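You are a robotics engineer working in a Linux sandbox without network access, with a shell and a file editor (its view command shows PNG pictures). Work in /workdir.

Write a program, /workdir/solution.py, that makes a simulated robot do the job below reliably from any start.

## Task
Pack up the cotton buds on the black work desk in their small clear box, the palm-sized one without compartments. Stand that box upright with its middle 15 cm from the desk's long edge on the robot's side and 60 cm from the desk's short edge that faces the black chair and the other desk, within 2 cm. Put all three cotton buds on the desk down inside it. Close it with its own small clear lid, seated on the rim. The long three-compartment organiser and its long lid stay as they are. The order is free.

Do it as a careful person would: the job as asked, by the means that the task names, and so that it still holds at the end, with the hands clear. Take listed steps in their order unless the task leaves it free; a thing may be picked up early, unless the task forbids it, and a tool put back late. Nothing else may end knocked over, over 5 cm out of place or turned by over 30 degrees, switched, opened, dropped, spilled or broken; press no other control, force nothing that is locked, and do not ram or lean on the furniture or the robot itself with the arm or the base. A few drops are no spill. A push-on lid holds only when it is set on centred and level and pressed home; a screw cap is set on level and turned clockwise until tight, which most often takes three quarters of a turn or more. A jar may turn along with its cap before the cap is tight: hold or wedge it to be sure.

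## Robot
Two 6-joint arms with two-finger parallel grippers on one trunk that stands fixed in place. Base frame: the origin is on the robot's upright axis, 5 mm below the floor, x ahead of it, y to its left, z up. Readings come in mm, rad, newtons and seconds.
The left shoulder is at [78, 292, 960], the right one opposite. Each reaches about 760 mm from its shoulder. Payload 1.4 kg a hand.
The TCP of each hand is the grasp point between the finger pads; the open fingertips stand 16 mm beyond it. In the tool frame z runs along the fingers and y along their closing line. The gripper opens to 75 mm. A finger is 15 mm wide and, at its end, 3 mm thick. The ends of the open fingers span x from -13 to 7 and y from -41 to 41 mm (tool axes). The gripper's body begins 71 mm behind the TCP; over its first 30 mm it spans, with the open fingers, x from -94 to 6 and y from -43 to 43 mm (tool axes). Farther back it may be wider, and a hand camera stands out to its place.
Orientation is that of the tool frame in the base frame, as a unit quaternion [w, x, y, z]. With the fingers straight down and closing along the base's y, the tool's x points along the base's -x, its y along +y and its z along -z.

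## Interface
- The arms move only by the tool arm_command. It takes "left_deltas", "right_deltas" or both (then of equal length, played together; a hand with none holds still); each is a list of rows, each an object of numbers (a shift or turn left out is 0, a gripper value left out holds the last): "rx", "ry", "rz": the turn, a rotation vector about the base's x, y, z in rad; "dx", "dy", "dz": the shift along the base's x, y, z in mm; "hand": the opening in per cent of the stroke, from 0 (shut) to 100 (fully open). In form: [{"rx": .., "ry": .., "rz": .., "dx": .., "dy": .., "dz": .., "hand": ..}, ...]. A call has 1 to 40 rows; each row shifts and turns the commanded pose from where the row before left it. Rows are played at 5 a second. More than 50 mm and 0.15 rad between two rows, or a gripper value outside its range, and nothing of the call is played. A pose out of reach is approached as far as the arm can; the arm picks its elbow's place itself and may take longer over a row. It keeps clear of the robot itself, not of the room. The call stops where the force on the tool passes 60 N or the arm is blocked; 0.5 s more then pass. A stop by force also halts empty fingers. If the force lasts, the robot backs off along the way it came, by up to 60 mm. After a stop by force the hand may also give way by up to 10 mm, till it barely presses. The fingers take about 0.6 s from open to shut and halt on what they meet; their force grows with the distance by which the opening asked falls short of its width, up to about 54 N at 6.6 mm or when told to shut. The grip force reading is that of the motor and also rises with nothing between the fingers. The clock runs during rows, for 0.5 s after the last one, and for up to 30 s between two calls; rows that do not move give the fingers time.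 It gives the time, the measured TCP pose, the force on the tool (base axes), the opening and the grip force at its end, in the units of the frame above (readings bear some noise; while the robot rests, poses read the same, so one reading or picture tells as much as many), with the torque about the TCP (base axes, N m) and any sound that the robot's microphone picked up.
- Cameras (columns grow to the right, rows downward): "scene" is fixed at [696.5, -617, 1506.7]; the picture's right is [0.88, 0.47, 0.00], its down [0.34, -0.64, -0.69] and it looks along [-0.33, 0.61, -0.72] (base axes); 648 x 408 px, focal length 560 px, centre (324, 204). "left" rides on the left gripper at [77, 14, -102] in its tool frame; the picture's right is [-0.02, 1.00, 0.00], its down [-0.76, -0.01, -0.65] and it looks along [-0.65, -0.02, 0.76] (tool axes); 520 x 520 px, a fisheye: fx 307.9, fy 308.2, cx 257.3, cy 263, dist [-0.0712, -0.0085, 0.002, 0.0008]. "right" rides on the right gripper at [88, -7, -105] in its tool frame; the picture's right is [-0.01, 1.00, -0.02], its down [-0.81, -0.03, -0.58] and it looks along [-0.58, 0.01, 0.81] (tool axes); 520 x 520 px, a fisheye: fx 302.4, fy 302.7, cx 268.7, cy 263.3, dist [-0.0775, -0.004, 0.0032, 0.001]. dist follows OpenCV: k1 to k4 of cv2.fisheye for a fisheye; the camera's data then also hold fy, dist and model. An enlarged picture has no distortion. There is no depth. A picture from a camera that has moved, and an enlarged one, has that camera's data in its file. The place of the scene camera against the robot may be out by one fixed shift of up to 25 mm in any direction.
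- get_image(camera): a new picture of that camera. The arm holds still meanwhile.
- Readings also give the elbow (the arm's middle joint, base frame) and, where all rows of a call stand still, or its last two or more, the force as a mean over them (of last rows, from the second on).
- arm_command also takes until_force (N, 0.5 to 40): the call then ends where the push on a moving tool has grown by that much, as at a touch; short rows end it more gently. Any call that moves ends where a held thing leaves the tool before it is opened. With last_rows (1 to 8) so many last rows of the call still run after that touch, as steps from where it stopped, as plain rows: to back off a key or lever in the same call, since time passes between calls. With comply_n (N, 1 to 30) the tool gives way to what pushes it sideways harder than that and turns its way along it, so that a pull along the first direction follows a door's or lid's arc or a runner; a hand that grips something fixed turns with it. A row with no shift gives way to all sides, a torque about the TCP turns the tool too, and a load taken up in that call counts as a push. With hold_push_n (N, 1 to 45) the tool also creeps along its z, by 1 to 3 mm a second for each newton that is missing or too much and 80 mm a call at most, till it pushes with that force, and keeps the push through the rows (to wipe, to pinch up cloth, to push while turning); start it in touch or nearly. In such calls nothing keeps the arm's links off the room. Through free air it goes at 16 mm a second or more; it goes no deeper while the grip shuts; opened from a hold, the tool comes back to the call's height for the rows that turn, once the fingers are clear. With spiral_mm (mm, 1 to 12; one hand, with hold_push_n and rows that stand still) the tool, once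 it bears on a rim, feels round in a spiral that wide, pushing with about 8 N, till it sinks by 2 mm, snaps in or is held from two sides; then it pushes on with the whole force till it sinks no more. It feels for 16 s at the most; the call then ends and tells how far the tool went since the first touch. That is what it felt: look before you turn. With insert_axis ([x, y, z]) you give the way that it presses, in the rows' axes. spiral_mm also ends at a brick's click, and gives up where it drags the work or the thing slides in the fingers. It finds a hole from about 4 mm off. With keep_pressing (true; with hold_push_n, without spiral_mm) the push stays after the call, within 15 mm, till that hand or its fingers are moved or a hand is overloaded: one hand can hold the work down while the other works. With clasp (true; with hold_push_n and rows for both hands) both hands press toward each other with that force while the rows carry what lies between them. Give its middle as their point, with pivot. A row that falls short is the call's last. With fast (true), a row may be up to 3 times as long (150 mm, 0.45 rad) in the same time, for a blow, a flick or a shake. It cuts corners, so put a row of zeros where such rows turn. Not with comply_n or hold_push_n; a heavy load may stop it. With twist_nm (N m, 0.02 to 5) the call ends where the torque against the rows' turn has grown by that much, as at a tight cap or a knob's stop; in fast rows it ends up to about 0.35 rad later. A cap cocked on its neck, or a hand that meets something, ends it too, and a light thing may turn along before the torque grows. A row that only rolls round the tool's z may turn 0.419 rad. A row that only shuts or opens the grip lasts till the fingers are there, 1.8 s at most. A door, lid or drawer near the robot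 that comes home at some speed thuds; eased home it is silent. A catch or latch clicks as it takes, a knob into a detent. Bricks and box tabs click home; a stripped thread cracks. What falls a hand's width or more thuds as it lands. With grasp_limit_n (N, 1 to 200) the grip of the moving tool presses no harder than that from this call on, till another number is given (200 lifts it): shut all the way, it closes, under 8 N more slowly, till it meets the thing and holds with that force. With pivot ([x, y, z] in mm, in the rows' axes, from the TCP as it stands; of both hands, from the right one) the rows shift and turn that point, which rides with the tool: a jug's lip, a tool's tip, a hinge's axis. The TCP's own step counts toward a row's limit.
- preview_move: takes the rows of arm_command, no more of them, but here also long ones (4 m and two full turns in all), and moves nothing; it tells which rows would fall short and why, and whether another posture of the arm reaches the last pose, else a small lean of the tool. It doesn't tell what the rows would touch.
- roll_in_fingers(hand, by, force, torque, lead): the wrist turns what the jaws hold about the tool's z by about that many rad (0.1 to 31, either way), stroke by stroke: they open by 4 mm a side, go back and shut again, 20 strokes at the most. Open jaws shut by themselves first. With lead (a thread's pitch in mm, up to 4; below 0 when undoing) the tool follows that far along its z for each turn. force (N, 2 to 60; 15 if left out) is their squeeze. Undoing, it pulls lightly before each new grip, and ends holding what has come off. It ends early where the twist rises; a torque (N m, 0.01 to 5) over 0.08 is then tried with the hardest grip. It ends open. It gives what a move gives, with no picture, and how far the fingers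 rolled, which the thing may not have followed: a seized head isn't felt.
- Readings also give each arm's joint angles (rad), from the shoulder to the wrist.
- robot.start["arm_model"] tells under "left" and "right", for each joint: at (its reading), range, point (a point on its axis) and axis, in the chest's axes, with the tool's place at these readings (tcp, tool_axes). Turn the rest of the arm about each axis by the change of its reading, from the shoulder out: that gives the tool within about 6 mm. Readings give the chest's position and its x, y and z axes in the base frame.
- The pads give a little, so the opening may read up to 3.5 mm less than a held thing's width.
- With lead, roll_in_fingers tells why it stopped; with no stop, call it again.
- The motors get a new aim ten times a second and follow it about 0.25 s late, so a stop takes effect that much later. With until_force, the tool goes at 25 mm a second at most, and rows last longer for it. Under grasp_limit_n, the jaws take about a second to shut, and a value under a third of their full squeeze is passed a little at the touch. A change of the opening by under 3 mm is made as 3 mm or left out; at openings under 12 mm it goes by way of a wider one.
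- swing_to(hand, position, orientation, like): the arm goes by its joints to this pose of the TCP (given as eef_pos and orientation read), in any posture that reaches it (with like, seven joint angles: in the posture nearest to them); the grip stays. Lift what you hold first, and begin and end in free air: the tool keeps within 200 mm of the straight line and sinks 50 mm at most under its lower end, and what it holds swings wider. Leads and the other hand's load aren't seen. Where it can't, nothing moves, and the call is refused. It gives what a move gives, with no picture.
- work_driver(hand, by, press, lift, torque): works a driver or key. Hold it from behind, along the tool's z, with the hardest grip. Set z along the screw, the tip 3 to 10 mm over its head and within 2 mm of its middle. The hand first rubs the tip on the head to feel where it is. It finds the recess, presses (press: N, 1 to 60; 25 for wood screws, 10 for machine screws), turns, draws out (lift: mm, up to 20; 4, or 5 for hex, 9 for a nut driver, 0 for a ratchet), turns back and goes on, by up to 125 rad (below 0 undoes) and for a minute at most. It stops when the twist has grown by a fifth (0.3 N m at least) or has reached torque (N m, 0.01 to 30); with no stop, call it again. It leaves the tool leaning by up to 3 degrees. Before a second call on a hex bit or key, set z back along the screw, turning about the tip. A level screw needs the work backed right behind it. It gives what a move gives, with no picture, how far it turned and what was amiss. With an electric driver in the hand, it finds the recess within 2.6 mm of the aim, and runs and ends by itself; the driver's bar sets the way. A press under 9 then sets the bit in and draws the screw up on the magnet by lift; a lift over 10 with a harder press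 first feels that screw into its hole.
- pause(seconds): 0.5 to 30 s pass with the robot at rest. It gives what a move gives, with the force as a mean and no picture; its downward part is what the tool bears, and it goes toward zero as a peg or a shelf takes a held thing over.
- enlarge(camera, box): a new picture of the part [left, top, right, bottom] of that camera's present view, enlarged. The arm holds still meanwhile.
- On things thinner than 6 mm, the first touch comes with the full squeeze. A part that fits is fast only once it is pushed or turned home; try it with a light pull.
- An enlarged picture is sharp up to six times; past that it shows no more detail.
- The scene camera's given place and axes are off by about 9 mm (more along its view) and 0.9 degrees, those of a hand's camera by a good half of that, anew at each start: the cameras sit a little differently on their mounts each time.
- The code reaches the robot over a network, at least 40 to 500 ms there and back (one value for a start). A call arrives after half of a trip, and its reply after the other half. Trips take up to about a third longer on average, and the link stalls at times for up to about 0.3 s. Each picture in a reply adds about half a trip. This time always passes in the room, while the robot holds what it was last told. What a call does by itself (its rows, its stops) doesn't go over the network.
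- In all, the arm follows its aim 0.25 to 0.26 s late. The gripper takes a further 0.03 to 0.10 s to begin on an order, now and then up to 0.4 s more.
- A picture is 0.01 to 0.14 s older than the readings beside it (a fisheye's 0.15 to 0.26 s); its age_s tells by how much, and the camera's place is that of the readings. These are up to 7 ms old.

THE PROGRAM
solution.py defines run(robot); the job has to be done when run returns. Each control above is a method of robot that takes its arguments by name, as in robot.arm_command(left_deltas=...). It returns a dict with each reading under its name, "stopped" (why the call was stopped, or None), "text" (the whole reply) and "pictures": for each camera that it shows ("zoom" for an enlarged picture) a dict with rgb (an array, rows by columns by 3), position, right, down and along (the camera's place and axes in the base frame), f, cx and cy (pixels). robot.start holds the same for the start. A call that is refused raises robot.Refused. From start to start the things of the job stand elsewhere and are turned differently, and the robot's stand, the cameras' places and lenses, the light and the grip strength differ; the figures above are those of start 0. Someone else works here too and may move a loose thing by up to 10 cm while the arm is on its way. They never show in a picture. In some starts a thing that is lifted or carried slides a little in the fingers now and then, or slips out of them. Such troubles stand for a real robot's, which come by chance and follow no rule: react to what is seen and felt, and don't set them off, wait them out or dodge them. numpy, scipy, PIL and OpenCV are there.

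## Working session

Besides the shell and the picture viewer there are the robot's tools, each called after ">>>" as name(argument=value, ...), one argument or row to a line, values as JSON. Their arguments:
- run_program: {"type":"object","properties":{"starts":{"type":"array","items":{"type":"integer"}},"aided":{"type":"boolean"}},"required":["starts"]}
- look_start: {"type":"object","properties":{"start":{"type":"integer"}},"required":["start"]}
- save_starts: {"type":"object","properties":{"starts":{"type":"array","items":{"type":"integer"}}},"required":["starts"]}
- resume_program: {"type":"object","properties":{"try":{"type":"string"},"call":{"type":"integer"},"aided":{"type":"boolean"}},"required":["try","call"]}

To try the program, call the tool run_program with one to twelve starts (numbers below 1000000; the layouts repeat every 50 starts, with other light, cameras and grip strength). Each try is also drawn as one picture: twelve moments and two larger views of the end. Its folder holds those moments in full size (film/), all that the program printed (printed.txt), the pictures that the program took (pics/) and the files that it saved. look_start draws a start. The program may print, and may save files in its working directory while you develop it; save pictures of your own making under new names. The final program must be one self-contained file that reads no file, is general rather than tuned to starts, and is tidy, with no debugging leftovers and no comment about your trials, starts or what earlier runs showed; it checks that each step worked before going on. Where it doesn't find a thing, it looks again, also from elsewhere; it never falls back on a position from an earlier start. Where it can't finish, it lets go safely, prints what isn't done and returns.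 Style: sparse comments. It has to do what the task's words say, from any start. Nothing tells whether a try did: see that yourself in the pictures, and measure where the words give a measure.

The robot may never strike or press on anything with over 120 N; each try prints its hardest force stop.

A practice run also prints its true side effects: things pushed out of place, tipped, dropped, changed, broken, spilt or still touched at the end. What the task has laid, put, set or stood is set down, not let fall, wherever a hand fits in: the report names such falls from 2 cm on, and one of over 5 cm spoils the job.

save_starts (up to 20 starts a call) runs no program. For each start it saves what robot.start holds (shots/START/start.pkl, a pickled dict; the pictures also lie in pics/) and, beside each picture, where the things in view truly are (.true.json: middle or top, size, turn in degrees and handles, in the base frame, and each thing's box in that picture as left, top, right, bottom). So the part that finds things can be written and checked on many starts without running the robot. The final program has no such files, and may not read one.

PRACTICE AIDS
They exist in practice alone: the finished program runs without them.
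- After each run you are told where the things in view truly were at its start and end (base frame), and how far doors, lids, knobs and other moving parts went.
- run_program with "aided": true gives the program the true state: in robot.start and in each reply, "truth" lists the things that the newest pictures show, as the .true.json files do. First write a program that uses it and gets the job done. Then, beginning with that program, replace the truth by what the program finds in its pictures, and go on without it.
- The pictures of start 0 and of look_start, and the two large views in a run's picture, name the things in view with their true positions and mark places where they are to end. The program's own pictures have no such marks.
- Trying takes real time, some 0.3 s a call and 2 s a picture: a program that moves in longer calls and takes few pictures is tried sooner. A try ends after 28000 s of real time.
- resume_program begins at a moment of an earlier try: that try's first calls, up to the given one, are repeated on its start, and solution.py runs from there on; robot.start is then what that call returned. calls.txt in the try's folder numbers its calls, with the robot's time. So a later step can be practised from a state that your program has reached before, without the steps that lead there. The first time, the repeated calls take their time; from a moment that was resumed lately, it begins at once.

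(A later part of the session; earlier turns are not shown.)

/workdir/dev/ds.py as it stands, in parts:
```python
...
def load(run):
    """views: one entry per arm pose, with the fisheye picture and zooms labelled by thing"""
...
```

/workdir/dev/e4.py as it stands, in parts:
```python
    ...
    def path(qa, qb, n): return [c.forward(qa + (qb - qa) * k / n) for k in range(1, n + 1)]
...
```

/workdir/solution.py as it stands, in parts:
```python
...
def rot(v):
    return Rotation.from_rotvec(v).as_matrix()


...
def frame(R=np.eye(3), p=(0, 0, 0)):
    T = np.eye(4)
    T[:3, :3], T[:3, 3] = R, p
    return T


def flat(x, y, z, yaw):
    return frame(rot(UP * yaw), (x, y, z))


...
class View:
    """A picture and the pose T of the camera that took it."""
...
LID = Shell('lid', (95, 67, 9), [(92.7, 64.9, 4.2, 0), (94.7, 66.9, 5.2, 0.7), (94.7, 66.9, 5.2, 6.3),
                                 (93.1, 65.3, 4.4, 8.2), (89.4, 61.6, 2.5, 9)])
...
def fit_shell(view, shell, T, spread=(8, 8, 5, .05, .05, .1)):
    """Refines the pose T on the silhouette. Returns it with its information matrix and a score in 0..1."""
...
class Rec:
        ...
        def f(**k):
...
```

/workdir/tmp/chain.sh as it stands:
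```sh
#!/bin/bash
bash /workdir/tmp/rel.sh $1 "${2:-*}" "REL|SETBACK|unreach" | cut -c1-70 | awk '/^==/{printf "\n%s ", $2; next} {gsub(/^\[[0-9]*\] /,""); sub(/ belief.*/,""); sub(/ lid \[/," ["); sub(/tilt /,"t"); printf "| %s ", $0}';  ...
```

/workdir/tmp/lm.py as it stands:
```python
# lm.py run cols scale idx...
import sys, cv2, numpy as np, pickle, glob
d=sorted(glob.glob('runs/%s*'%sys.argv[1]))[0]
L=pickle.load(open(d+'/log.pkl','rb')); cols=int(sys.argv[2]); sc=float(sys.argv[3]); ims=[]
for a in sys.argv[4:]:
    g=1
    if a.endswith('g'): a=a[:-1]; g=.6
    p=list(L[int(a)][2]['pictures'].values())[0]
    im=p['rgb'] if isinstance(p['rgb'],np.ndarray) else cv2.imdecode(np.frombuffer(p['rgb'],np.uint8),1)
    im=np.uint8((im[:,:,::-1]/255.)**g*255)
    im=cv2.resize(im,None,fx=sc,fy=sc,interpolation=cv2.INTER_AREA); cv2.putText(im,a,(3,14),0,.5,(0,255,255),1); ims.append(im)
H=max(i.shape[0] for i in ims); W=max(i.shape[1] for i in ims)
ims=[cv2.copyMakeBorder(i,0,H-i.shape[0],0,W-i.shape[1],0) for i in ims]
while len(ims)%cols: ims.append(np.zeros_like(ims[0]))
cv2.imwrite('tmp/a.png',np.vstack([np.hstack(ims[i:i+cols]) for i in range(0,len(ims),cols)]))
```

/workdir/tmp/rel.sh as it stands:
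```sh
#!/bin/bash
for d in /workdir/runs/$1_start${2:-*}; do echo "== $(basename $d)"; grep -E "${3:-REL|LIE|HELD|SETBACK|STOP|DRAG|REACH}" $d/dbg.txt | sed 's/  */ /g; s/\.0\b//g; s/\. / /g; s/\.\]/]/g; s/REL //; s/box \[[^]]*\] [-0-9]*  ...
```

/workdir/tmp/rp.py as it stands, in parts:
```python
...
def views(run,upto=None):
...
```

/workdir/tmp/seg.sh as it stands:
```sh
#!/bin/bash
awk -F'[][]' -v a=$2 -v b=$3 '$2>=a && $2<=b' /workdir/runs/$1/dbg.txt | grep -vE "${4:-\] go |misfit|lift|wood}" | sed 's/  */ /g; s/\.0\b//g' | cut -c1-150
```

>>> run_program(
  starts=[119,120,122,124,125,126,127,128,129,150,152,158],
  aided=true,
)

```text
start 119: the program ran to its end; ended at 653 s after 241 calls; force stops 0; side effects: none; picture: runs/062_start119/film.png
truly, at the start (base frame, mm): cotton bud box middle [441.0, -55.0, 768.0], turned 6.0 degrees; work desk top [696.0, 48.0, 758.0], turned -89.0 degrees; cotton bud middle [363.0, 189.0, 760.0], turned -132.0 degrees; cotton bud middle [369.0, 2.0, 760.0], turned -15.0 degrees; cotton bud middle [580.0, 159.0, 760.0], turned -103.0 degrees; cotton bud box lid middle [596.0, -133.0, 763.0], turned -51.0 degrees; practice tile middle [627.0, 330.0, 763.0], turned -28.0 degrees
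truly, at the end (base frame, mm): cotton bud box middle [489.0, 35.0, 768.0], turned -4.0 degrees; work desk top [696.0, 48.0, 758.0], turned -89.0 degrees; cotton bud middle [486.0, 34.0, 764.0], turned 175.0 degrees; cotton bud middle [485.0, 15.0, 764.0], turned -2.0 degrees; cotton bud middle [485.0, 24.0, 764.0], turned -2.0 degrees; cotton bud box lid middle [489.0, 35.0, 778.0], turned -4.0 degrees; sixty second key middle [647.0, 502.0, 848.0], slid to -0.0 (shut 0.0, open 2.0); thirty second key middle [645.0, 586.0, 848.0], slid to -0.0 (shut 0.0, open 2.0); practice tile middle [627.0, 330.0, 763.0], turned -28.0 degrees; nail lamp middle [680.0, 545.0, 803.0], turned -89.0 degrees
truly, parts that move: sixty second key slides from 0 (shut) to 2 (open) mm: -0 at the start, -0 to -0 on the way, -0 at the end; thirty second key slides from 0 (shut) to 2 (open) mm: -0 at the start, -0 to -0 on the way, -0 at the end
VERDICT goal [3. 1.] buds 3 lid [ 0.  0. 10.] 0 setbacks 0 sets 1 presses 1

start 120: the program ran to its end; ended at 593 s after 239 calls; force stops 0; side effects: none; picture: runs/062_start120/film.png
truly, at the start (base frame, mm): cotton bud box middle [382.0, -318.0, 769.0], turned -6.0 degrees; work desk top [690.0, -3.0, 759.0], turned -95.0 degrees; cotton bud middle [402.0, 227.0, 761.0], turned -176.0 degrees; cotton bud middle [395.0, -194.0, 761.0], turned -4.0 degrees; cotton bud middle [477.0, 161.0, 761.0], turned -106.0 degrees; cotton bud box lid middle [586.0, -252.0, 763.0], turned 125.0 degrees; nail sticker sheet middle [666.0, -366.0, 759.0], its own corners [[639.0, -410.0, 759.0], [701.0, -404.0, 759.0], [693.0, -323.0, 759.0], [631.0, -329.0, 759.0]], 100% lying open
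truly, at the end (base frame, mm): cotton bud box middle [482.0, 3.0, 769.0], turned -4.0 degrees; work desk top [690.0, -3.0, 759.0], turned -95.0 degrees; cotton bud middle [480.0, -22.0, 765.0], turned 176.0 degrees; cotton bud middle [482.0, 8.0, 765.0], turned -3.0 degrees; cotton bud middle [481.0, -1.0, 765.0], turned -3.0 degrees; cotton bud box lid middle [481.0, 3.0, 778.0], turned 176.0 degrees; sixty second key middle [691.0, 454.0, 849.0], slid to -0.0 (shut 0.0, open 2.0); thirty second key middle [699.0, 537.0, 849.0], slid to -0.0 (shut 0.0, open 2.0)
truly, parts that move: sixty second key slides from 0 (shut) to 2 (open) mm: -0 at the start, -0 to -0 on the way, -0 at the end; thirty second key slides from 0 (shut) to 2 (open) mm: -0 at the start, -0 to -0 on the way, -0 at the end
VERDICT goal [ 2. -2.] buds 3 lid [-1.  0.  9.] 0 setbacks 0 sets 1 presses 1

start 122: the program ran to its end; ended at 558 s after 219 calls; force stops 0; side effects: none; picture: runs/062_start122/film.png
truly, at the start (base frame, mm): cotton bud box middle [439.0, -20.0, 762.0], turned -4.0 degrees; work desk top [720.0, 57.0, 752.0], turned -90.0 degrees; cotton bud middle [573.0, 230.0, 754.0], turned 45.0 degrees; cotton bud middle [509.0, -61.0, 754.0], turned 90.0 degrees; cotton bud middle [465.0, 264.0, 754.0], turned 101.0 degrees; cotton bud box lid middle [596.0, -145.0, 757.0], turned 66.0 degrees
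truly, at the end (base frame, mm): cotton bud box middle [512.0, 49.0, 762.0], turned -6.0 degrees; work desk top [720.0, 57.0, 752.0], turned -90.0 degrees; cotton bud middle [507.0, 43.0, 758.0], turned -5.0 degrees; cotton bud middle [506.0, 25.0, 758.0], turned -6.0 degrees; cotton bud middle [508.0, 54.0, 758.0], turned 175.0 degrees; cotton bud box lid middle [513.0, 49.0, 772.0], turned -6.0 degrees; sixty second key middle [682.0, 512.0, 842.0], slid to -0.0 (shut 0.0, open 2.0); practice tile middle [643.0, 389.0, 757.0], turned 17.0 degrees
truly, parts that move: sixty second key slides from 0 (shut) to 2 (open) mm: -0 at the start, -0 to -0 on the way, -0 at the end; thirty second key slides from 0 (shut) to 2 (open) mm: -0 at the start, -0 to -0 on the way, -0 at the end
VERDICT goal [2. 2.] buds 3 lid [ 1.  0. 10.] 0 setbacks 0 sets 1 presses 1

start 124: the program ran to its end; ended at 615 s after 227 calls; force stops 0; side effects: none; picture: runs/062_start124/film.png
truly, at the start (base frame, mm): cotton bud box middle [410.0, -224.0, 755.0], turned -6.0 degrees; work desk top [713.0, 41.0, 745.0], turned -93.0 degrees; cotton bud middle [435.0, 33.0, 747.0], turned 104.0 degrees; cotton bud middle [408.0, -44.0, 747.0], turned -43.0 degrees; cotton bud middle [656.0, 44.0, 747.0], turned 113.0 degrees; cotton bud box lid middle [581.0, -101.0, 749.0], turned 51.0 degrees
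truly, at the end (base frame, mm): cotton bud box middle [505.0, 43.0, 755.0], turned -4.0 degrees; work desk top [713.0, 41.0, 745.0], turned -93.0 degrees; cotton bud middle [499.0, 19.0, 751.0], turned 176.0 degrees; cotton bud middle [501.0, 49.0, 751.0], turned -5.0 degrees; cotton bud middle [500.0, 39.0, 751.0], turned 176.0 degrees; cotton bud box lid middle [505.0, 44.0, 764.0], turned -4.0 degrees; practice tile middle [638.0, 381.0, 750.0], turned 3.0 degrees
VERDICT goal [2. 1.] buds 3 lid [0. 1. 9.] 0 setbacks 1 sets 1 presses 1

start 125: the program ran to its end; ended at 754 s after 288 calls; force stops 0; side effects: none; picture: runs/062_start125/film.png
truly, at the start (base frame, mm): cotton bud box middle [502.0, -128.0, 756.0], turned 1.0 degrees; work desk top [727.0, 146.0, 746.0], turned -87.0 degrees; cotton bud middle [378.0, 333.0, 748.0], turned -91.0 degrees; cotton bud middle [430.0, 154.0, 748.0], turned 67.0 degrees; cotton bud middle [645.0, 189.0, 748.0], turned 137.0 degrees; cotton bud box lid middle [704.0, 41.0, 750.0], turned 129.0 degrees; practice tile middle [631.0, 431.0, 751.0], turned -52.0 degrees
truly, at the end (base frame, mm): cotton bud box middle [517.0, 131.0, 756.0], turned 6.0 degrees; work desk top [727.0, 146.0, 746.0], turned -87.0 degrees; cotton bud middle [511.0, 148.0, 752.0], turned -174.0 degrees; cotton bud middle [515.0, 111.0, 752.0], turned 6.0 degrees; cotton bud middle [514.0, 132.0, 752.0], turned -174.0 degrees; cotton bud box lid middle [518.0, 131.0, 765.0], turned -174.0 degrees; practice tile middle [631.0, 431.0, 751.0], turned -52.0 degrees; sixty second key middle [662.0, 598.0, 836.0], slid to -0.0 (shut 0.0, open 2.0)
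truly, parts that move: sixty second key slides from 0 (shut) to 2 (open) mm: -0 at the start, -0 to -0 on the way, -0 at the end; thirty second key slides from 0 (shut) to 2 (open) mm: -0 at the start, -0 to -0 on the way, -0 at the end
VERDICT goal [-1.  6.] buds 3 lid [1. 0. 9.] 0 setbacks 0 sets 1 presses 1

start 126: the program ran to its end; ended at 618 s after 232 calls; force stops 0; side effects: none; picture: runs/062_start126/film.png
truly, at the start (base frame, mm): cotton bud box middle [455.0, -115.0, 756.0], turned 7.0 degrees; work desk top [733.0, 137.0, 746.0], turned -87.0 degrees; cotton bud middle [412.0, 125.0, 748.0], turned -49.0 degrees; cotton bud middle [424.0, 27.0, 748.0], turned 70.0 degrees; cotton bud middle [651.0, 297.0, 748.0], turned -64.0 degrees; cotton bud box lid middle [626.0, 28.0, 750.0], turned -115.0 degrees
truly, at the end (base frame, mm): cotton bud box middle [524.0, 121.0, 756.0], turned 4.0 degrees; work desk top [733.0, 137.0, 746.0], turned -87.0 degrees; cotton bud middle [521.0, 115.0, 752.0], turned 6.0 degrees; cotton bud middle [520.0, 128.0, 752.0], turned 4.0 degrees; cotton bud middle [520.0, 123.0, 752.0], turned 3.0 degrees; cotton bud box lid middle [525.0, 121.0, 765.0], turned 4.0 degrees; sixty second key middle [671.0, 589.0, 836.0], slid to -0.0 (shut 0.0, open 2.0)
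truly, parts that move: sixty second key slides from 0 (shut) to 2 (open) mm: -0 at the start, -0 to -0 on the way, -0 at the end; thirty second key slides from 0 (shut) to 2 (open) mm: -0 at the start, -0 to -0 on the way, -0 at the end
VERDICT goal [0. 5.] buds 3 lid [1. 0. 9.] 0 setbacks 0 sets 1 presses 1

start 127: the program ran to its end; ended at 790 s after 305 calls; force stops 0; side effects: none; picture: runs/062_start127/film.png
truly, at the start (base frame, mm): cotton bud box middle [520.0, -187.0, 769.0], turned 11.0 degrees; work desk top [729.0, 129.0, 760.0], turned -84.0 degrees; cotton bud middle [464.0, 349.0, 762.0], turned 126.0 degrees; cotton bud middle [386.0, 57.0, 762.0], turned 88.0 degrees; cotton bud middle [676.0, 253.0, 762.0], turned 48.0 degrees; cotton bud box lid middle [582.0, -16.0, 764.0], turned -17.0 degrees
truly, at the end (base frame, mm): cotton bud box middle [523.0, 92.0, 769.0], turned 2.0 degrees; work desk top [729.0, 129.0, 760.0], turned -84.0 degrees; cotton bud middle [519.0, 72.0, 766.0], turned 179.0 degrees; cotton bud middle [519.0, 97.0, 766.0], turned 2.0 degrees; cotton bud middle [522.0, 85.0, 766.0], turned 2.0 degrees; cotton bud box lid middle [523.0, 92.0, 779.0], turned 2.0 degrees; sixty second key middle [641.0, 577.0, 849.0], slid to -0.0 (shut 0.0, open 2.0); thirty second key middle [632.0, 660.0, 849.0], slid to -0.0 (shut 0.0, open 2.0); practice tile middle [663.0, 465.0, 764.0], turned -9.0 degrees
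truly, parts that move: sixty second key slides from 0 (shut) to 2 (open) mm: -0 at the start, -0 to -0 on the way, -0 at the end; thirty second key slides from 0 (shut) to 2 (open) mm: -0 at the start, -0 to -0 on the way, -0 at the end
VERDICT goal [ 2. -5.] buds 3 lid [ 0.  0. 10.] 0 setbacks 0 sets 1 presses 1

start 128: the program ran to its end; ended at 645 s after 256 calls; force stops 0; side effects: none; picture: runs/062_start128/film.png
truly, at the start (base frame, mm): cotton bud box middle [524.0, -59.0, 769.0], turned 2.0 degrees; work desk top [719.0, 25.0, 759.0], turned -92.0 degrees; cotton bud middle [463.0, 207.0, 761.0], turned 115.0 degrees; cotton bud middle [420.0, 58.0, 761.0], turned -23.0 degrees; cotton bud middle [644.0, 276.0, 761.0], turned -120.0 degrees; cotton bud box lid middle [689.0, -66.0, 764.0], turned -83.0 degrees
truly, at the end (base frame, mm): cotton bud box middle [512.0, 22.0, 769.0], turned -7.0 degrees; work desk top [719.0, 25.0, 759.0], turned -92.0 degrees; cotton bud middle [509.0, 34.0, 765.0], turned 174.0 degrees; cotton bud middle [505.0, 8.0, 765.0], turned -6.0 degrees; cotton bud middle [507.0, 18.0, 765.0], turned 175.0 degrees; cotton bud box lid middle [512.0, 23.0, 779.0], turned 173.0 degrees; practice tile middle [650.0, 360.0, 764.0], turned 20.0 degrees; sixty second key middle [698.0, 480.0, 849.0], slid to -0.0 (shut 0.0, open 2.0)
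truly, parts that move: sixty second key slides from 0 (shut) to 2 (open) mm: -0 at the start, -0 to -0 on the way, -0 at the end; thirty second key slides from 0 (shut) to 2 (open) mm: -0 at the start, -0 to -0 on the way, -0 at the end
VERDICT goal [ 3. -0.] buds 3 lid [ 0.  1. 10.] 0 setbacks 0 sets 1 presses 1

start 129: the program ran to its end; ended at 687 s after 252 calls; force stops 0; side effects: none; picture: runs/062_start129/film.png
truly, at the start (base frame, mm): cotton bud box middle [389.0, -180.0, 755.0], turned 7.0 degrees; work desk top [660.0, 112.0, 745.0], turned -84.0 degrees; cotton bud middle [433.0, 275.0, 747.0], turned -111.0 degrees; cotton bud middle [331.0, 59.0, 747.0], turned -34.0 degrees; cotton bud middle [598.0, 291.0, 747.0], turned 172.0 degrees; cotton bud box lid middle [572.0, -117.0, 750.0], turned 170.0 degrees; practice tile middle [527.0, 425.0, 750.0], turned -10.0 degrees; sixty second key middle [572.0, 560.0, 835.0], slid to -0.0 (shut 0.0, open 2.0)
truly, at the end (base frame, mm): cotton bud box middle [454.0, 81.0, 755.0], turned 1.0 degrees; work desk top [660.0, 112.0, 745.0], turned -84.0 degrees; cotton bud middle [450.0, 66.0, 751.0], turned -180.0 degrees; cotton bud middle [450.0, 89.0, 751.0], turned 1.0 degrees; cotton bud middle [450.0, 75.0, 751.0], turned -176.0 degrees; cotton bud box lid middle [454.0, 81.0, 765.0], turned -179.0 degrees; practice tile middle [527.0, 425.0, 750.0], turned -10.0 degrees; sixty second key middle [572.0, 560.0, 835.0], slid to -0.0 (shut 0.0, open 2.0); thirty second key middle [563.0, 643.0, 835.0], slid to -0.0 (shut 0.0, open 2.0); nail lamp middle [602.0, 605.0, 790.0], turned -84.0 degrees
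truly, parts that move: sixty second key slides from 0 (shut) to 2 (open) mm: -0 at the start, -0 to -0 on the way, -0 at the end; thirty second key slides from 0 (shut) to 2 (open) mm: -0 at the start, -0 to -0 on the way, -0 at the end
VERDICT goal [2. 1.] buds 3 lid [ 0.  0. 10.] 1 setbacks 0 sets 2 presses 1

start 150: the program ran to its end; ended at 1306 s after 456 calls; force stops 0; side effects: none; picture: runs/062_start150/film.png
truly, at the start (base frame, mm): cotton bud box middle [475.0, -127.0, 765.0], turned 4.0 degrees; work desk top [731.0, 139.0, 755.0], turned -87.0 degrees; cotton bud middle [407.0, 264.0, 757.0], turned -177.0 degrees; cotton bud middle [415.0, -27.0, 757.0], turned -77.0 degrees; cotton bud middle [514.0, 349.0, 757.0], turned 104.0 degrees; cotton bud box lid middle [588.0, -124.0, 760.0], turned -56.0 degrees; practice tile middle [598.0, 454.0, 760.0], turned 40.0 degrees
truly, at the end (base frame, mm): cotton bud box middle [528.0, 117.0, 765.0], turned 14.0 degrees; work desk top [731.0, 139.0, 755.0], turned -87.0 degrees; cotton bud middle [528.0, 98.0, 761.0], turned -172.0 degrees; cotton bud middle [520.0, 135.0, 761.0], turned -168.0 degrees; cotton bud middle [526.0, 109.0, 761.0], turned -170.0 degrees; cotton bud box lid middle [528.0, 117.0, 775.0], turned 14.0 degrees; practice tile middle [598.0, 454.0, 760.0], turned 40.0 degrees; sixty second key middle [669.0, 591.0, 845.0], slid to -0.0 (shut 0.0, open 2.0)
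truly, parts that move: sixty second key slides from 0 (shut) to 2 (open) mm: -0 at the start, -0 to -0 on the way, -0 at the end; thirty second key slides from 0 (shut) to 2 (open) mm: -0 at the start, -0 to -0 on the way, -0 at the end
VERDICT goal [ 6. -1.] buds 3 lid [ 0.  0. 10.] 0 setbacks 17 sets 1 presses 1

start 152: the program ran to its end; ended at 695 s after 279 calls; force stops 0; side effects: none; picture: runs/062_start152/film.png
truly, at the start (base frame, mm): cotton bud box middle [471.0, -126.0, 762.0], turned -2.0 degrees; work desk top [710.0, -6.0, 752.0], turned -92.0 degrees; cotton bud middle [387.0, 225.0, 754.0], turned -58.0 degrees; cotton bud middle [397.0, 28.0, 754.0], turned 155.0 degrees; cotton bud middle [637.0, 214.0, 754.0], turned -149.0 degrees; cotton bud box lid middle [674.0, -108.0, 757.0], turned -126.0 degrees; practice tile middle [656.0, 317.0, 757.0], turned 23.0 degrees; sixty second key middle [688.0, 450.0, 842.0], slid to -0.0 (shut 0.0, open 2.0)
truly, at the end (base frame, mm): cotton bud box middle [500.0, 0.0, 762.0], turned -10.0 degrees; work desk top [710.0, -6.0, 752.0], turned -92.0 degrees; cotton bud middle [493.0, -20.0, 758.0], turned -10.0 degrees; cotton bud middle [497.0, 6.0, 758.0], turned 171.0 degrees; cotton bud middle [499.0, -6.0, 758.0], turned 169.0 degrees; cotton bud box lid middle [501.0, 0.0, 772.0], turned 170.0 degrees; sixty second key middle [688.0, 450.0, 842.0], slid to -0.0 (shut 0.0, open 2.0); thirty second key middle [692.0, 534.0, 842.0], slid to -0.0 (shut 0.0, open 2.0)
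truly, parts that move: sixty second key slides from 0 (shut) to 2 (open) mm: -0 at the start, -0 to -0 on the way, -0 at the end; thirty second key slides from 0 (shut) to 2 (open) mm: -0 at the start, -0 to -0 on the way, -0 at the end
VERDICT goal [0. 9.] buds 3 lid [ 1.  0. 10.] 0 setbacks 1 sets 1 presses 1

start 158: the program ran to its end; ended at 874 s after 370 calls; force stops 0; side effects: none; picture: runs/062_start158/film.png
truly, at the start (base frame, mm): cotton bud box middle [441.0, -249.0, 758.0], turned 0.0 degrees; work desk top [706.0, 50.0, 748.0], turned -89.0 degrees; cotton bud middle [407.0, 234.0, 750.0], turned -3.0 degrees; cotton bud middle [435.0, -169.0, 750.0], turned -131.0 degrees; cotton bud middle [684.0, 153.0, 750.0], turned -81.0 degrees; cotton bud box lid middle [670.0, -28.0, 753.0], turned -104.0 degrees
truly, at the end (base frame, mm): cotton bud box middle [501.0, 30.0, 758.0], turned -6.0 degrees; work desk top [706.0, 50.0, 748.0], turned -89.0 degrees; cotton bud middle [495.0, 15.0, 754.0], turned -6.0 degrees; cotton bud middle [500.0, 52.0, 754.0], turned 174.0 degrees; cotton bud middle [497.0, 30.0, 754.0], turned 174.0 degrees; cotton bud box lid middle [501.0, 31.0, 768.0], turned 174.0 degrees; sixty second key middle [662.0, 504.0, 838.0], slid to -0.0 (shut 0.0, open 2.0); thirty second key middle [661.0, 588.0, 838.0], slid to -0.0 (shut 0.0, open 2.0)
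truly, parts that move: sixty second key slides from 0 (shut) to 2 (open) mm: -0 at the start, -0 to -0 on the way, -0 at the end; thirty second key slides from 0 (shut) to 2 (open) mm: -0 at the start, -0 to -0 on the way, -0 at the end
VERDICT goal [ 5. -6.] buds 3 lid [ 0.  1. 10.] 0 setbacks 3 sets 1 presses 1
```

```bash
cd /workdir; bash tmp/chain.sh 062 | cut -c1-500; bash tmp/seg.sh 062_start150 0 460 '\] go |misfit|lift|wood|fit |moved|see |TRUE|tip|rival|rim' | cut -c1-130 | head -120
```

```text
062_start119 | FREE [-4 -4 14] -1 t6 [14 35] | NUDGE [-6 -1 14] 0 t6 [14 35] | NUDGE [-6 1 12] 0 t3 [15 29] | NUDGE [ 1 1 11] 0 t1 [15 26] | PRESSED [ 1 1 10] 0 t0 [15 24] 
062_start120 | FREE [-4 -3 14] 0 t6 [14 34] | NUDGE [-4 1 11] 0 t3 [14 29] | NUDGE [ 0 0 11] 0 t3 [14 28] | PRESSED [-1 0 9] 0 t0 [15 24] 
062_start122 | FREE [-5 -5 14] 0 t6 [14 35] | NUDGE [-4 1 12] 0 t3 [15 29] | NUDGE [ 0 -1 12] 0 t1 [16 28] | PRESSED [ 1 0 10] 0 t0 [15 24] 
062_start124 | SETBACK a bud lay out of reach | FREE [-4 -4 14] -1 t6 [13 34] | NUDGE [-5 1 11] 0 t3 [14 29] | NUDGE [ 1 1 11] 0 t1 [15 26] | PRESSED [0 0 9] 0 t0 [15 24] 
062_start125 | FREE [-2 3 14] 0 t6 [14 34] | NUDGE [-2 -1 12] 0 t3 [14 29] | NUDGE [ 0 0 11] 0 t1 [15 27] | PRESSED [1 0 9] 0 t0 [15 24] 
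062_start126 | FREE [-4 3 14] 0 t6 [14 34] | NUDGE [-6 -1 12] 0 t3 [14 29] | NUDGE [ 0 0 12] 0 t2 [16 28] | PRESSED [1 0 9] 0 t0 [15 24] 
062_start127 | FREE [-2 -5 15] 0 t6 [15 35] | NUDGE [-4 0 12] 0 t3 [15 30] | NUDGE [ 1 0 13] 0 t2 [17 29] | PRESSED [ 1 0 10] 0 t0 [15 24] 
062_start128 | FREE [-3 -5 14] 1 t6 [14 35] | NUDGE [-3 1 12] 0 t3 [15 29] | NUDGE [ 0 1 11] 0 t2 [15 27] | PRESSED [ 0 0 10] 0 t0 [15 24] 
062_start129 | FREE [-2 -4 14] 0 t6 [14 34] | NUDGE [-8 2 15] 7 t0 [20 29] | FREE [-4 -2 14] 0 t6 [14 35] | NUDGE [-3 0 12] 0 t3 [15 29] | NUDGE [ 0 0 11] -1 t1 [15 26] | PRESSED [ 0 0 10] 0 t1 [15 25] 
062_start150 | SETBACK stopped in row 11 (right hand): the held thing left the  | SETBACK the lid was lost from sight | SETBACK the lid was lost from sight | SETBACK the lid was lost from sight | SETBACK the lid was lost from sight | SETBACK the lid was lost from sight | SETBACK the lid was lost from sight | SETBACK the lid was lost from sight | SETBACK the lid was lost from sight | SETBACK the lid was lost from sight | SETBACK the lid was lost from sight | SETBACK the lid was lost from sight | 
062_start152 | SETBACK a bud was moved | FREE [-5 -4 14] 0 t6 [14 35] | NUDGE [-5 2 12] 0 t3 [15 29] | NUDGE [ 0 0 12] 0 t2 [15 28] | PRESSED [ 0 0 10] 0 t0 [15 24] 
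062_start158 | SETBACK a bud was moved | SETBACK the bud is not in the fingers | SETBACK a bud lay out of reach | FREE [-3 -4 14] 1 t6 [14 35] | NUDGE [-3 0 12] 0 t3 [15 29] | NUDGE [ 0 1 11] 1 t1 [15 26] | PRESSED [ 0 0 10] -1 t0 [15 24] 
[15] cand scene box 0.96 [ 460. -142.5] 3
[27] edge 0 True 0.91 goal err [ 2.3 -47.36]
[27] edge 1 True 0.56 goal err [ 1.8 -0.4]
[29] edge 1 True 0.14 goal err [ 2.63 -0.82]
[31] edge 0 True 0.48 goal err [ 2.65 -0.71]
[34] cand scene lid 0.96 [ 590. -132.5] 123
[39] PACKED [] []
[42] budcand 0.88 [423. 255.]
[43] bud scene 1 (np.float64(71.5), np.float32(1.9341769), np.float32(0.20876874), np.float32(6.456252)) [17.64 -8.45]
[43] budcand 0.87 [526.5 336. ]
[44] bud scene 1 (np.float64(73), np.float32(1.966004), np.float32(0.1955129), np.float32(6.7388663)) [12.06 -9.75]
[44] budcand 0.84 [426. -34.5]
[45] bud scene 1 (np.float64(74), np.float32(1.9866953), np.float32(0.20592667), np.float32(6.460896)) [11.44 -3.81]
[47] bud right 1 (np.float64(75.5), np.float32(1.8241477), np.float32(0.1878965), np.float32(7.0175104)) [ 7.52 -3.47]
[47] PICK right 0.15 [ 0. 0. -0.]
[49] bud right 1 (np.float64(76), np.float32(1.6878968), np.float32(0.18338321), np.float32(7.3033266)) [ 6.57 -2.4 ]
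[51] down [-0.85 -0.35 -2.4 ] [-0.8 -0.7 5.2]
[53] width 1.4
[54] stick 6.99
[54] end -2.3
[57] stick 5.73
[57] end 0.2
[60] in [ 0.57 -0.35 -17.59] [2.8 0.2 5.3]
[65] PACKED [np.True_] [array([1.26, 8.85, 0. ])]
[67] BRING right left [ 459.08 -177.15] [458.59 11.24]
[72] TAKE box right 0.2 59.8 [-0.62 -0.03 19.66] [-4.6 -1.2 4.1]
[83] PACKED [np.True_] [array([1.64, 8.55, 0. ])]
[93] bud left 1 (np.float64(75), np.float32(1.9232116), np.float32(0.17733905), np.float32(5.5618753)) [1.14 0.12]
[93] PICK left 0.15 [0. 0. 0.]
[95] bud left 1 (np.float64(75), np.float32(1.945798), np.float32(0.18976174), np.float32(5.2028427)) [0.62 0.25]
[97] down [-1.15 0.79 -1.44] [-0.9 -0.7 8.3]
[99] width 1.1
[100] stick 4.69
[100] end -2.8
[103] stick 5.87
[103] end 0.7
[105] in [ 0.57 0.16 -17.45] [ 0. -1. 4.5]
[110] PACKED [np.True_, np.True_] [array([ 0.4 , -10.65, 0. ]), array([1.6 , 8.25, 0. ])]
[112] bud left 1 (np.float64(75), np.float32(1.8417643), np.float32(0.17756057), np.float32(6.218152)) [1.43 0.68]
[112] PICK left 0.15 [0. 0. 0.]
[114] bud left 1 (np.float64(75), np.float32(1.8987988), np.float32(0.19743925), np.float32(5.9261703)) [-0.19 -1.14]
[116] down [ 0.04 0.8 -1.89] [2.2 0. 6.1]
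[118] width 1.2
[119] stick 5.04
[119] end -0.8
[122] stick 5.78
[122] end 0.2
[124] in [ 1.46 -0.74 -17.6 ] [-0.7 -1.3 3.2]
[129] PACKED [np.True_, np.True_, np.True_] [array([ 1.3 , -1.65, 0. ]), array([ 2.2 , 24.15, 0. ]), array([ 0.4 , -12.15, 0. ])]
[137] BRING right right [448.78 17.64] [ 461.96 -168.77]
[143] TAKE box right 0.2 59.7 [-0.82 0.3 19.59] [-3.7 -2.1 3. ]
[154] DRAG right 0.3 1.4 [ 603.1 -135.17] [518.42 -84.27]
[157] miss [-29.47 5.63 -0. ] [6.7 2.1 3.4]
[158] miss [-1.47 -5.17 -0. ] [5.1 0.8 4. ]
[159] miss [ 0.63 -5.07 -0. ] [5.2 2.9 3.5]
[160] miss [ 1.73 -3.47 -0. ] [5.2 2.4 3.8]
[161] miss [ 1.33 -2.37 -0. ] [4.1 3.3 4.3]
[172] TAKE lid right 0.2 66.5 [-0.78 0.75 19.21] [-4.9 -1.8 2. ]
[174] STOP stopped in row 11 (right hand): the held thing left the tool; the commanded pose is now the measured one
[174] SETBACK stopped in row 11 (right hand): the held thing left the tool; the commanded pose is now the measured one
[189] cand right lid 0.73 [ 502.5 -210. ] 168
[201] SETBACK the lid was lost from sight
[211] SETBACK the lid was lost from sight
[221] SETBACK the lid was lost from sight
[231] SETBACK the lid was lost from sight
[241] SETBACK the lid was lost from sight
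[251] SETBACK the lid was lost from sight
[261] SETBACK the lid was lost from sight
[271] SETBACK the lid was lost from sight
[281] SETBACK the lid was lost from sight
[291] SETBACK the lid was lost from sight
[301] SETBACK the lid was lost from sight
[311] SETBACK the lid was lost from sight
[321] SETBACK the lid was lost from sight
[331] SETBACK the lid was lost from sight
[341] SETBACK the lid was lost from sight
[351] SETBACK the lid was lost from sight
[361] LIE 18.91 13.81 [ 3.14 -9.67 56.08]
[363] pushed right 0.1 7.8
[366] REL NUDGE box [458, -142] 11 lid [ 37. -16. 12.] -4 tilt 9 [ 8. 35.] belief [ 7. -7.]
[374] LIE 15.82 16.15 [ 5.37 -6.18 56.4 ]
[374] NUDGE unreachable
[382] LIE 16.13 16.17 [ 5.42 -6.19 56.39]
[386] TAKE lid right 0.1 66.7 [ 1.77 -0.15 17.63] [0.7 0.3 0.6]
[390] HELD 0.66 [ 0.18 -0.08 0.48 0.26 1. -0.34]
[392] ON [-2.55 -3.18 21.13 0.27 -0.4 0.09] [1.3 0.1 2.1]
[395] REL FREE box [458, -143] 11 lid [-2. -4. 14.] 1 tilt 6 [14. 35.] belief [ 4. -4.]
[397] pushed right 0.1 5.1
[400] REL NUDGE box [451, -114] 12 lid [-2. 0. 12.] 0 tilt 3 [15. 29.] belief [3. 4.]
[408] LIE 7.42 17.6 [-3.73 -0.36 56.88]
[410] pushed right 0.1 9.29
[413] REL NUDGE box [491, -105] 14 lid [ 0. 0. 12.] 0 tilt 1 [16. 27.] belief [ 2. -4.]
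[418] PRESS [ 1.67 -0.96 42.48] [4.5 1.4 5. ]
[420] REL PRESSED box [491, -105] 14 lid [ 1. 0. 10.] 0 tilt 0 [15. 24.] belief [ 2. -3.]
[428] LIE 1.63 15.16 [-0.45 0.12 56.99]
[430] GOAL [ -33.08 -222.18 15.22] [ 5.56 -4. ]
[430] DRAG left 0.4 1.4 [ 494.29 -108.16] [527.37 114.03]
[435] miss [-14.42 16.17 0. ] [ 4.1 -2.2 3.6]
[436] miss [-4.22 -2.63 0. ] [ 4.1 -2.2 3.6]
[437] miss [-3.32 -2.53 0. ] [ 6.9 -2. 3.1]
[438] miss [-0.02 -2.33 0. ] [4.6 0.3 2.9]
[442] GOAL [ 5.04 3.41 15.04] [ 5.56 -4. ]
[442] DRAG left 0.1 1.4 [532.41 117.44] [527.37 114.03]
[445] miss [-6.35 -0.05 -0. ] [3. 0. 5.7]
[446] miss [-5.85 0.15 -0. ] [5.6 0.2 5.8]
[447] miss [-5.25 0.45 -0. ] [5.4 0.1 6.6]
[448] miss [-4.85 0.45 -0. ] [ 9.7 -0.8 5.7]
[449] miss [-3.05 0.75 0. ] [6.5 0.5 5.6]
[450] miss [-2.45 0.85 0. ] [ 6. -0.2 4.6]
[454] GOAL [ 4.26 1.2 15.53] [ 5.56 -4. ]
```

```bash
cd /workdir; bash tmp/seg.sh 062_start150 172 211 '\] go |misfit|lift|wood' | cut -c1-130; python3 - <<'EOF'
import pickle
L=pickle.load(open('/workdir/runs/062_start150/log.pkl','rb'))
for i in (170,181,195,201):
    for t in L[i][2].get('truth',[]):
        if 'box' in t['name']: print(i,t['name'],t['centre'],t['yaw'],t['tilt'],t['foot_top_z'])
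EOF
python3 tmp/lm.py 062_start150 3 0.6 193 195 197 199 201
```

```text
[172] TAKE lid right 0.2 66.5 [-0.78 0.75 19.21] [-4.9 -1.8 2. ]
[174] STOP stopped in row 11 (right hand): the held thing left the tool; the commanded pose is now the measured one
[174] SETBACK stopped in row 11 (right hand): the held thing left the tool; the commanded pose is now the measured one
[181] fit 0.28 0.28
[181] fit 0 0.16
[181] fit 0 0.14
[181] see right lid NOT
[183] fit 0.29 0.26
[183] fit 0 0.15
[183] fit 0.36 0.22
[183] fit 0.29 0.24
[183] fit 0 0.13
[183] see right lid NOT
[185] fit 0.26 0.17
[185] fit 0 0.12
[185] fit 0.3 0.18
[185] fit 0 0.12
[185] see right lid NOT
[187] fit 0.25 0.17
[187] fit 0 0.12
[187] fit 0.27 0.18
[187] fit 0 0.16
[187] see scene lid NOT
[189] cand right lid 0.73 [ 502.5 -210. ] 168
[191] fit 0.8 0.57
[191] fit 0.7 0.66
[191] fit 0 0.57
[191] fit 0.66 0.56
[191] fit 0.44 0.39
[191] fit 0 0.42
[191] see right lid 0.56 [-8.97 3.48] [14.11 -2.89 -4. ]
[191] moved 1.45
[193] fit 0.73 0.41
[193] fit 0.71 0.66
[193] fit 0 0.38
[193] fit 0.65 0.53
[193] fit 0.44 0.4
[193] fit 0 0.53
[193] see right lid 0.66 [-27. 41.89] [-1.08 0.47 0.84]
[193] fit 0.72 0.69
[193] fit 0.35 0.3
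[193] fit 0 0.69
[193] rival 0.69
[195] fit 0.67 0.64
[195] fit 0.63 0.38
[195] fit 0 0.38
[195] fit 0.82 0.66
[195] fit 0.5 0.4
[195] fit 0 0.66
[195] see right lid 0.66 [-0.51 -0.58] [15.99 -5.08 -7.13]
[195] moved 1.45
[197] fit 0.72 0.36
[197] fit 0.25 0.32
[197] fit 0 0.37
[197] fit 0.63 0.44
[197] fit 0.33 0.4
[197] fit 0 0.44
[197] see right lid NOT
[199] fit 0.63 0.36
[199] fit 0 0.36
[199] fit 0.82 0.73
[199] fit 0.32 0.31
[199] fit 0 0.73
[199] see right lid 0.73 [-0.75 1.23] [ 14.08 -10.35 -5.91]
[199] moved 1.45
[201] fit 0.74 0.49
[201] fit 0 0.49
[201] fit 0.53 0.45
[201] fit 0.38 0.33
[201] fit 0 0.34
[201] see right lid NOT
[201] SETBACK the lid was lost from sight
[203] fit 0.71 0.65
[203] fit 0.71 0.39
[203] fit 0 0.39
[203] fit 0.62 0.44
[203] fit 0.44 0.38
[203] fit 0 0.44
[203] see right lid 0.65 [-25.36 40.93] [-1.16 0.74 1.07]
[203] fit 0.73 0.68
[203] fit 0.35 0.31
[203] fit 0 0.68
[203] rival 0.68
[205] fit 0.68 0.64
[205] fit 0.65 0.36
[205] fit 0 0.36
[205] fit 0.81 0.66
[205] fit 0.5 0.39
[205] fit 0 0.66
[205] see right lid 0.66 [ 1. -1.25] [15.97 -4.77 -7.03]
[205] moved 1.45
[207] fit 0.71 0.43
[207] fit 0.25 0.25
[207] fit 0 0.39
[207] fit 0.63 0.46
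[207] fit 0.32 0.4
[207] fit 0 0.46
[207] see right lid NOT
[209] fit 0.64 0.72
[209] fit 0.26 0.23
[209] fit 0 0.37
[209] fit 0.83 0.67
[209] fit 0.31 0.33
[209] fit 0 0.66
[209] see right lid 0.72 [-1.31 0.88] [ 13.86 -10.38 -5.34]
[209] moved 1.45
[211] fit 0.74 0.48
[211] fit 0 0.48
[211] fit 0.53 0.34
[211] fit 0.36 0.32
[211] fit 0 0.34
[211] see right lid NOT
[211] SETBACK the lid was lost from sight
170 cotton bud box [461.0, -166.0, 765.0] 2.0 0 [755.0, 775.0]
170 cotton bud box lid [512.0, -76.0, 760.0] -53.0 0 [755.0, 764.0]
181 cotton bud box [461.0, -166.0, 765.0] 2.0 0 [755.0, 775.0]
181 cotton bud box lid [492.0, -204.0, 774.0] -11.0 15 [755.0, 792.0]
195 cotton bud box [461.0, -166.0, 765.0] 2.0 0 [755.0, 775.0]
195 cotton bud box lid [492.0, -204.0, 774.0] -11.0 15 [755.0, 792.0]
201 cotton bud box [461.0, -166.0, 765.0] 2.0 0 [755.0, 775.0]
201 cotton bud box lid [492.0, -204.0, 774.0] -11.0 15 [755.0, 792.0]
```

View /workdir/tmp/a.png

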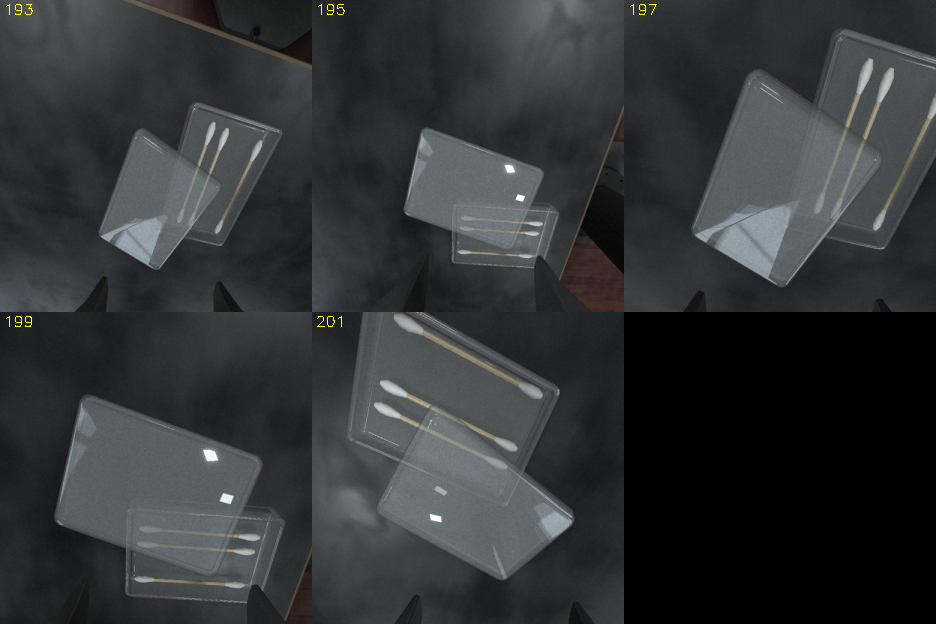

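```bash
cd /workdir; cat > tmp/lean.py <<'EOF'
import sys,pickle,time; sys.path.insert(0,'/workdir')
import solution as S
from solution import *
np.set_printoptions(precision=1,suppress=True,linewidth=200)
L=pickle.load(open('/workdir/runs/062_start150/log.pkl','rb')); V=pickle.load(open('/workdir/runs/062_start150/views.pkl','rb'))
for i in (191,193,195,197,199,201,368,370,372,374):
    view=View(L[i][2]['pictures']['zoom'],V[i])
    t=[t for t in L[i][2]['truth'] if 'lid' in t['name']][0]
    T=flat(t['centre'][0]+3,t['centre'][1]-3,755+16,np.radians(t['yaw']))
    print(i,t['centre'],t['tilt'],t['yaw'])
    for name,starts,spread in (('plain',[(0,0,0)],(8,8,5,.05,.05,.1)),('wide',[(0,0,0)],(8,8,5,.2,.2,.1)),('four',[(a,b,0) for a in (-.17,.17) for b in (-.13,.13)],(8,8,5,.05,.05,.1)),('four wide',[(a,b,0) for a in (-.17,.17) for b in (-.13,.13)],(8,8,5,.12,.12,.1))):
        t0=time.time()
        fits=[fit_shell(view,LID,fit_shell(view,LID,T@frame(rot(s)),spread)[0],spread) for s in starts]
        P,_,sc=max(fits,key=lambda f:f[2])
        print('   ',name,round(sc,2),P[:3,3],P[:2,2]*57,round(time.time()-t0,2))
EOF
python3 tmp/lean.py
```

```text
191 [492.0, -204.0, 774.0] 15 -11.0
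    plain 0.55 [ 493.5 -206.5  767.3] [ 3.3 -3.6] 0.15
    wide 0.77 [ 493.7 -206.   765.4] [  4.2 -14.3] 0.15
    four 0.77 [ 493.7 -206.   765.4] [  4.2 -14.3] 0.61
    four wide 0.77 [ 493.7 -206.   765.4] [  4.2 -14.3] 0.61
193 [492.0, -204.0, 774.0] 15 -11.0
    plain 0.52 [ 493.2 -205.5  768.1] [ 5.9 -2.9] 0.17
    wide 0.78 [ 493.7 -205.5  766.2] [  4.5 -14.3] 0.16
    four 0.77 [ 493.8 -205.5  766.2] [  4.5 -14.3] 0.68
    four wide 0.78 [ 493.7 -205.5  766.2] [  4.5 -14.3] 0.69
195 [492.0, -204.0, 774.0] 15 -11.0
    plain 0.66 [ 493.  -207.1  769.2] [ 6.  -6.3] 0.17
    wide 0.77 [ 492.1 -206.2  766.6] [  3.6 -13. ] 0.16
    four 0.77 [ 492.1 -206.2  766.6] [  3.6 -13. ] 0.7
    four wide 0.77 [ 492.1 -206.2  766.6] [  3.6 -13. ] 0.68
197 [492.0, -204.0, 774.0] 15 -11.0
    plain 0.44 [ 493.1 -205.4  768.5] [ 4.2 -1.9] 0.21
    wide 0.7 [ 493.5 -205.3  765.8] [  4.6 -14.4] 0.22
    four 0.71 [ 493.5 -205.3  765.8] [  4.6 -14.3] 0.93
    four wide 0.71 [ 493.5 -205.3  765.8] [  4.5 -14.4] 0.84
199 [492.0, -204.0, 774.0] 15 -11.0
    plain 0.63 [ 493.1 -206.7  769.2] [ 5.6 -6.8] 0.21
    wide 0.76 [ 492.2 -205.8  766.9] [  3.3 -12.9] 0.21
    four 0.76 [ 492.2 -205.8  766.9] [  3.3 -12.8] 0.86
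    four wide 0.76 [ 492.2 -205.8  766.9] [  3.3 -12.9] 0.91
201 [492.0, -204.0, 774.0] 15 -11.0
    plain 0.34 [ 493.7 -207.3  764.5] [-0.  -2.3] 0.23
    wide 0.73 [ 493.7 -206.1  766.5] [  5.  -14.1] 0.23
    four 0.73 [ 493.7 -206.1  766.5] [  5.  -14.1] 0.9
    four wide 0.73 [ 493.7 -206.1  766.5] [  5.  -14.1] 0.86
368 [495.0, -158.0, 777.0] 9 7.0
    plain 0.63 [ 496.8 -160.6  769.3] [ 5.7 -6.1] 0.19
    wide 0.63 [ 496.8 -160.6  769.3] [ 5.8 -6.5] 0.19
    four 0.63 [ 496.8 -160.6  769.3] [ 5.8 -6.5] 0.78
    four wide 0.63 [ 496.8 -160.6  769.3] [ 5.8 -6.5] 0.73
370 [495.0, -158.0, 777.0] 9 7.0
    plain 0.69 [ 497.3 -160.4  769.5] [ 5.4 -6.6] 0.23
    wide 0.7 [ 497.3 -160.4  769.6] [ 5.5 -6.8] 0.22
    four 0.7 [ 497.3 -160.4  769.6] [ 5.5 -6.9] 0.87
    four wide 0.7 [ 497.3 -160.4  769.6] [ 5.5 -6.8] 0.87
372 [495.0, -158.0, 777.0] 9 7.0
    plain 0.76 [ 495.9 -161.2  770.7] [ 5.1 -5.2] 0.22
    wide 0.75 [ 496.  -161.2  770.6] [ 5.2 -5.7] 0.22
    four 0.75 [ 496.  -161.2  770.6] [ 5.3 -5.8] 0.89
    four wide 0.76 [ 496.  -161.2  770.7] [ 5.1 -5.3] 0.89
374 [495.0, -158.0, 777.0] 9 7.0
    plain 0.71 [ 497.4 -161.6  769.4] [ 5.4 -6.2] 0.23
    wide 0.71 [ 497.4 -161.6  769.4] [ 5.5 -6.2] 0.22
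    four 0.71 [ 497.4 -161.6  769.4] [ 5.5 -6.2] 0.9
    four wide 0.71 [ 497.4 -161.6  769.4] [ 5.5 -6.2] 0.9
```

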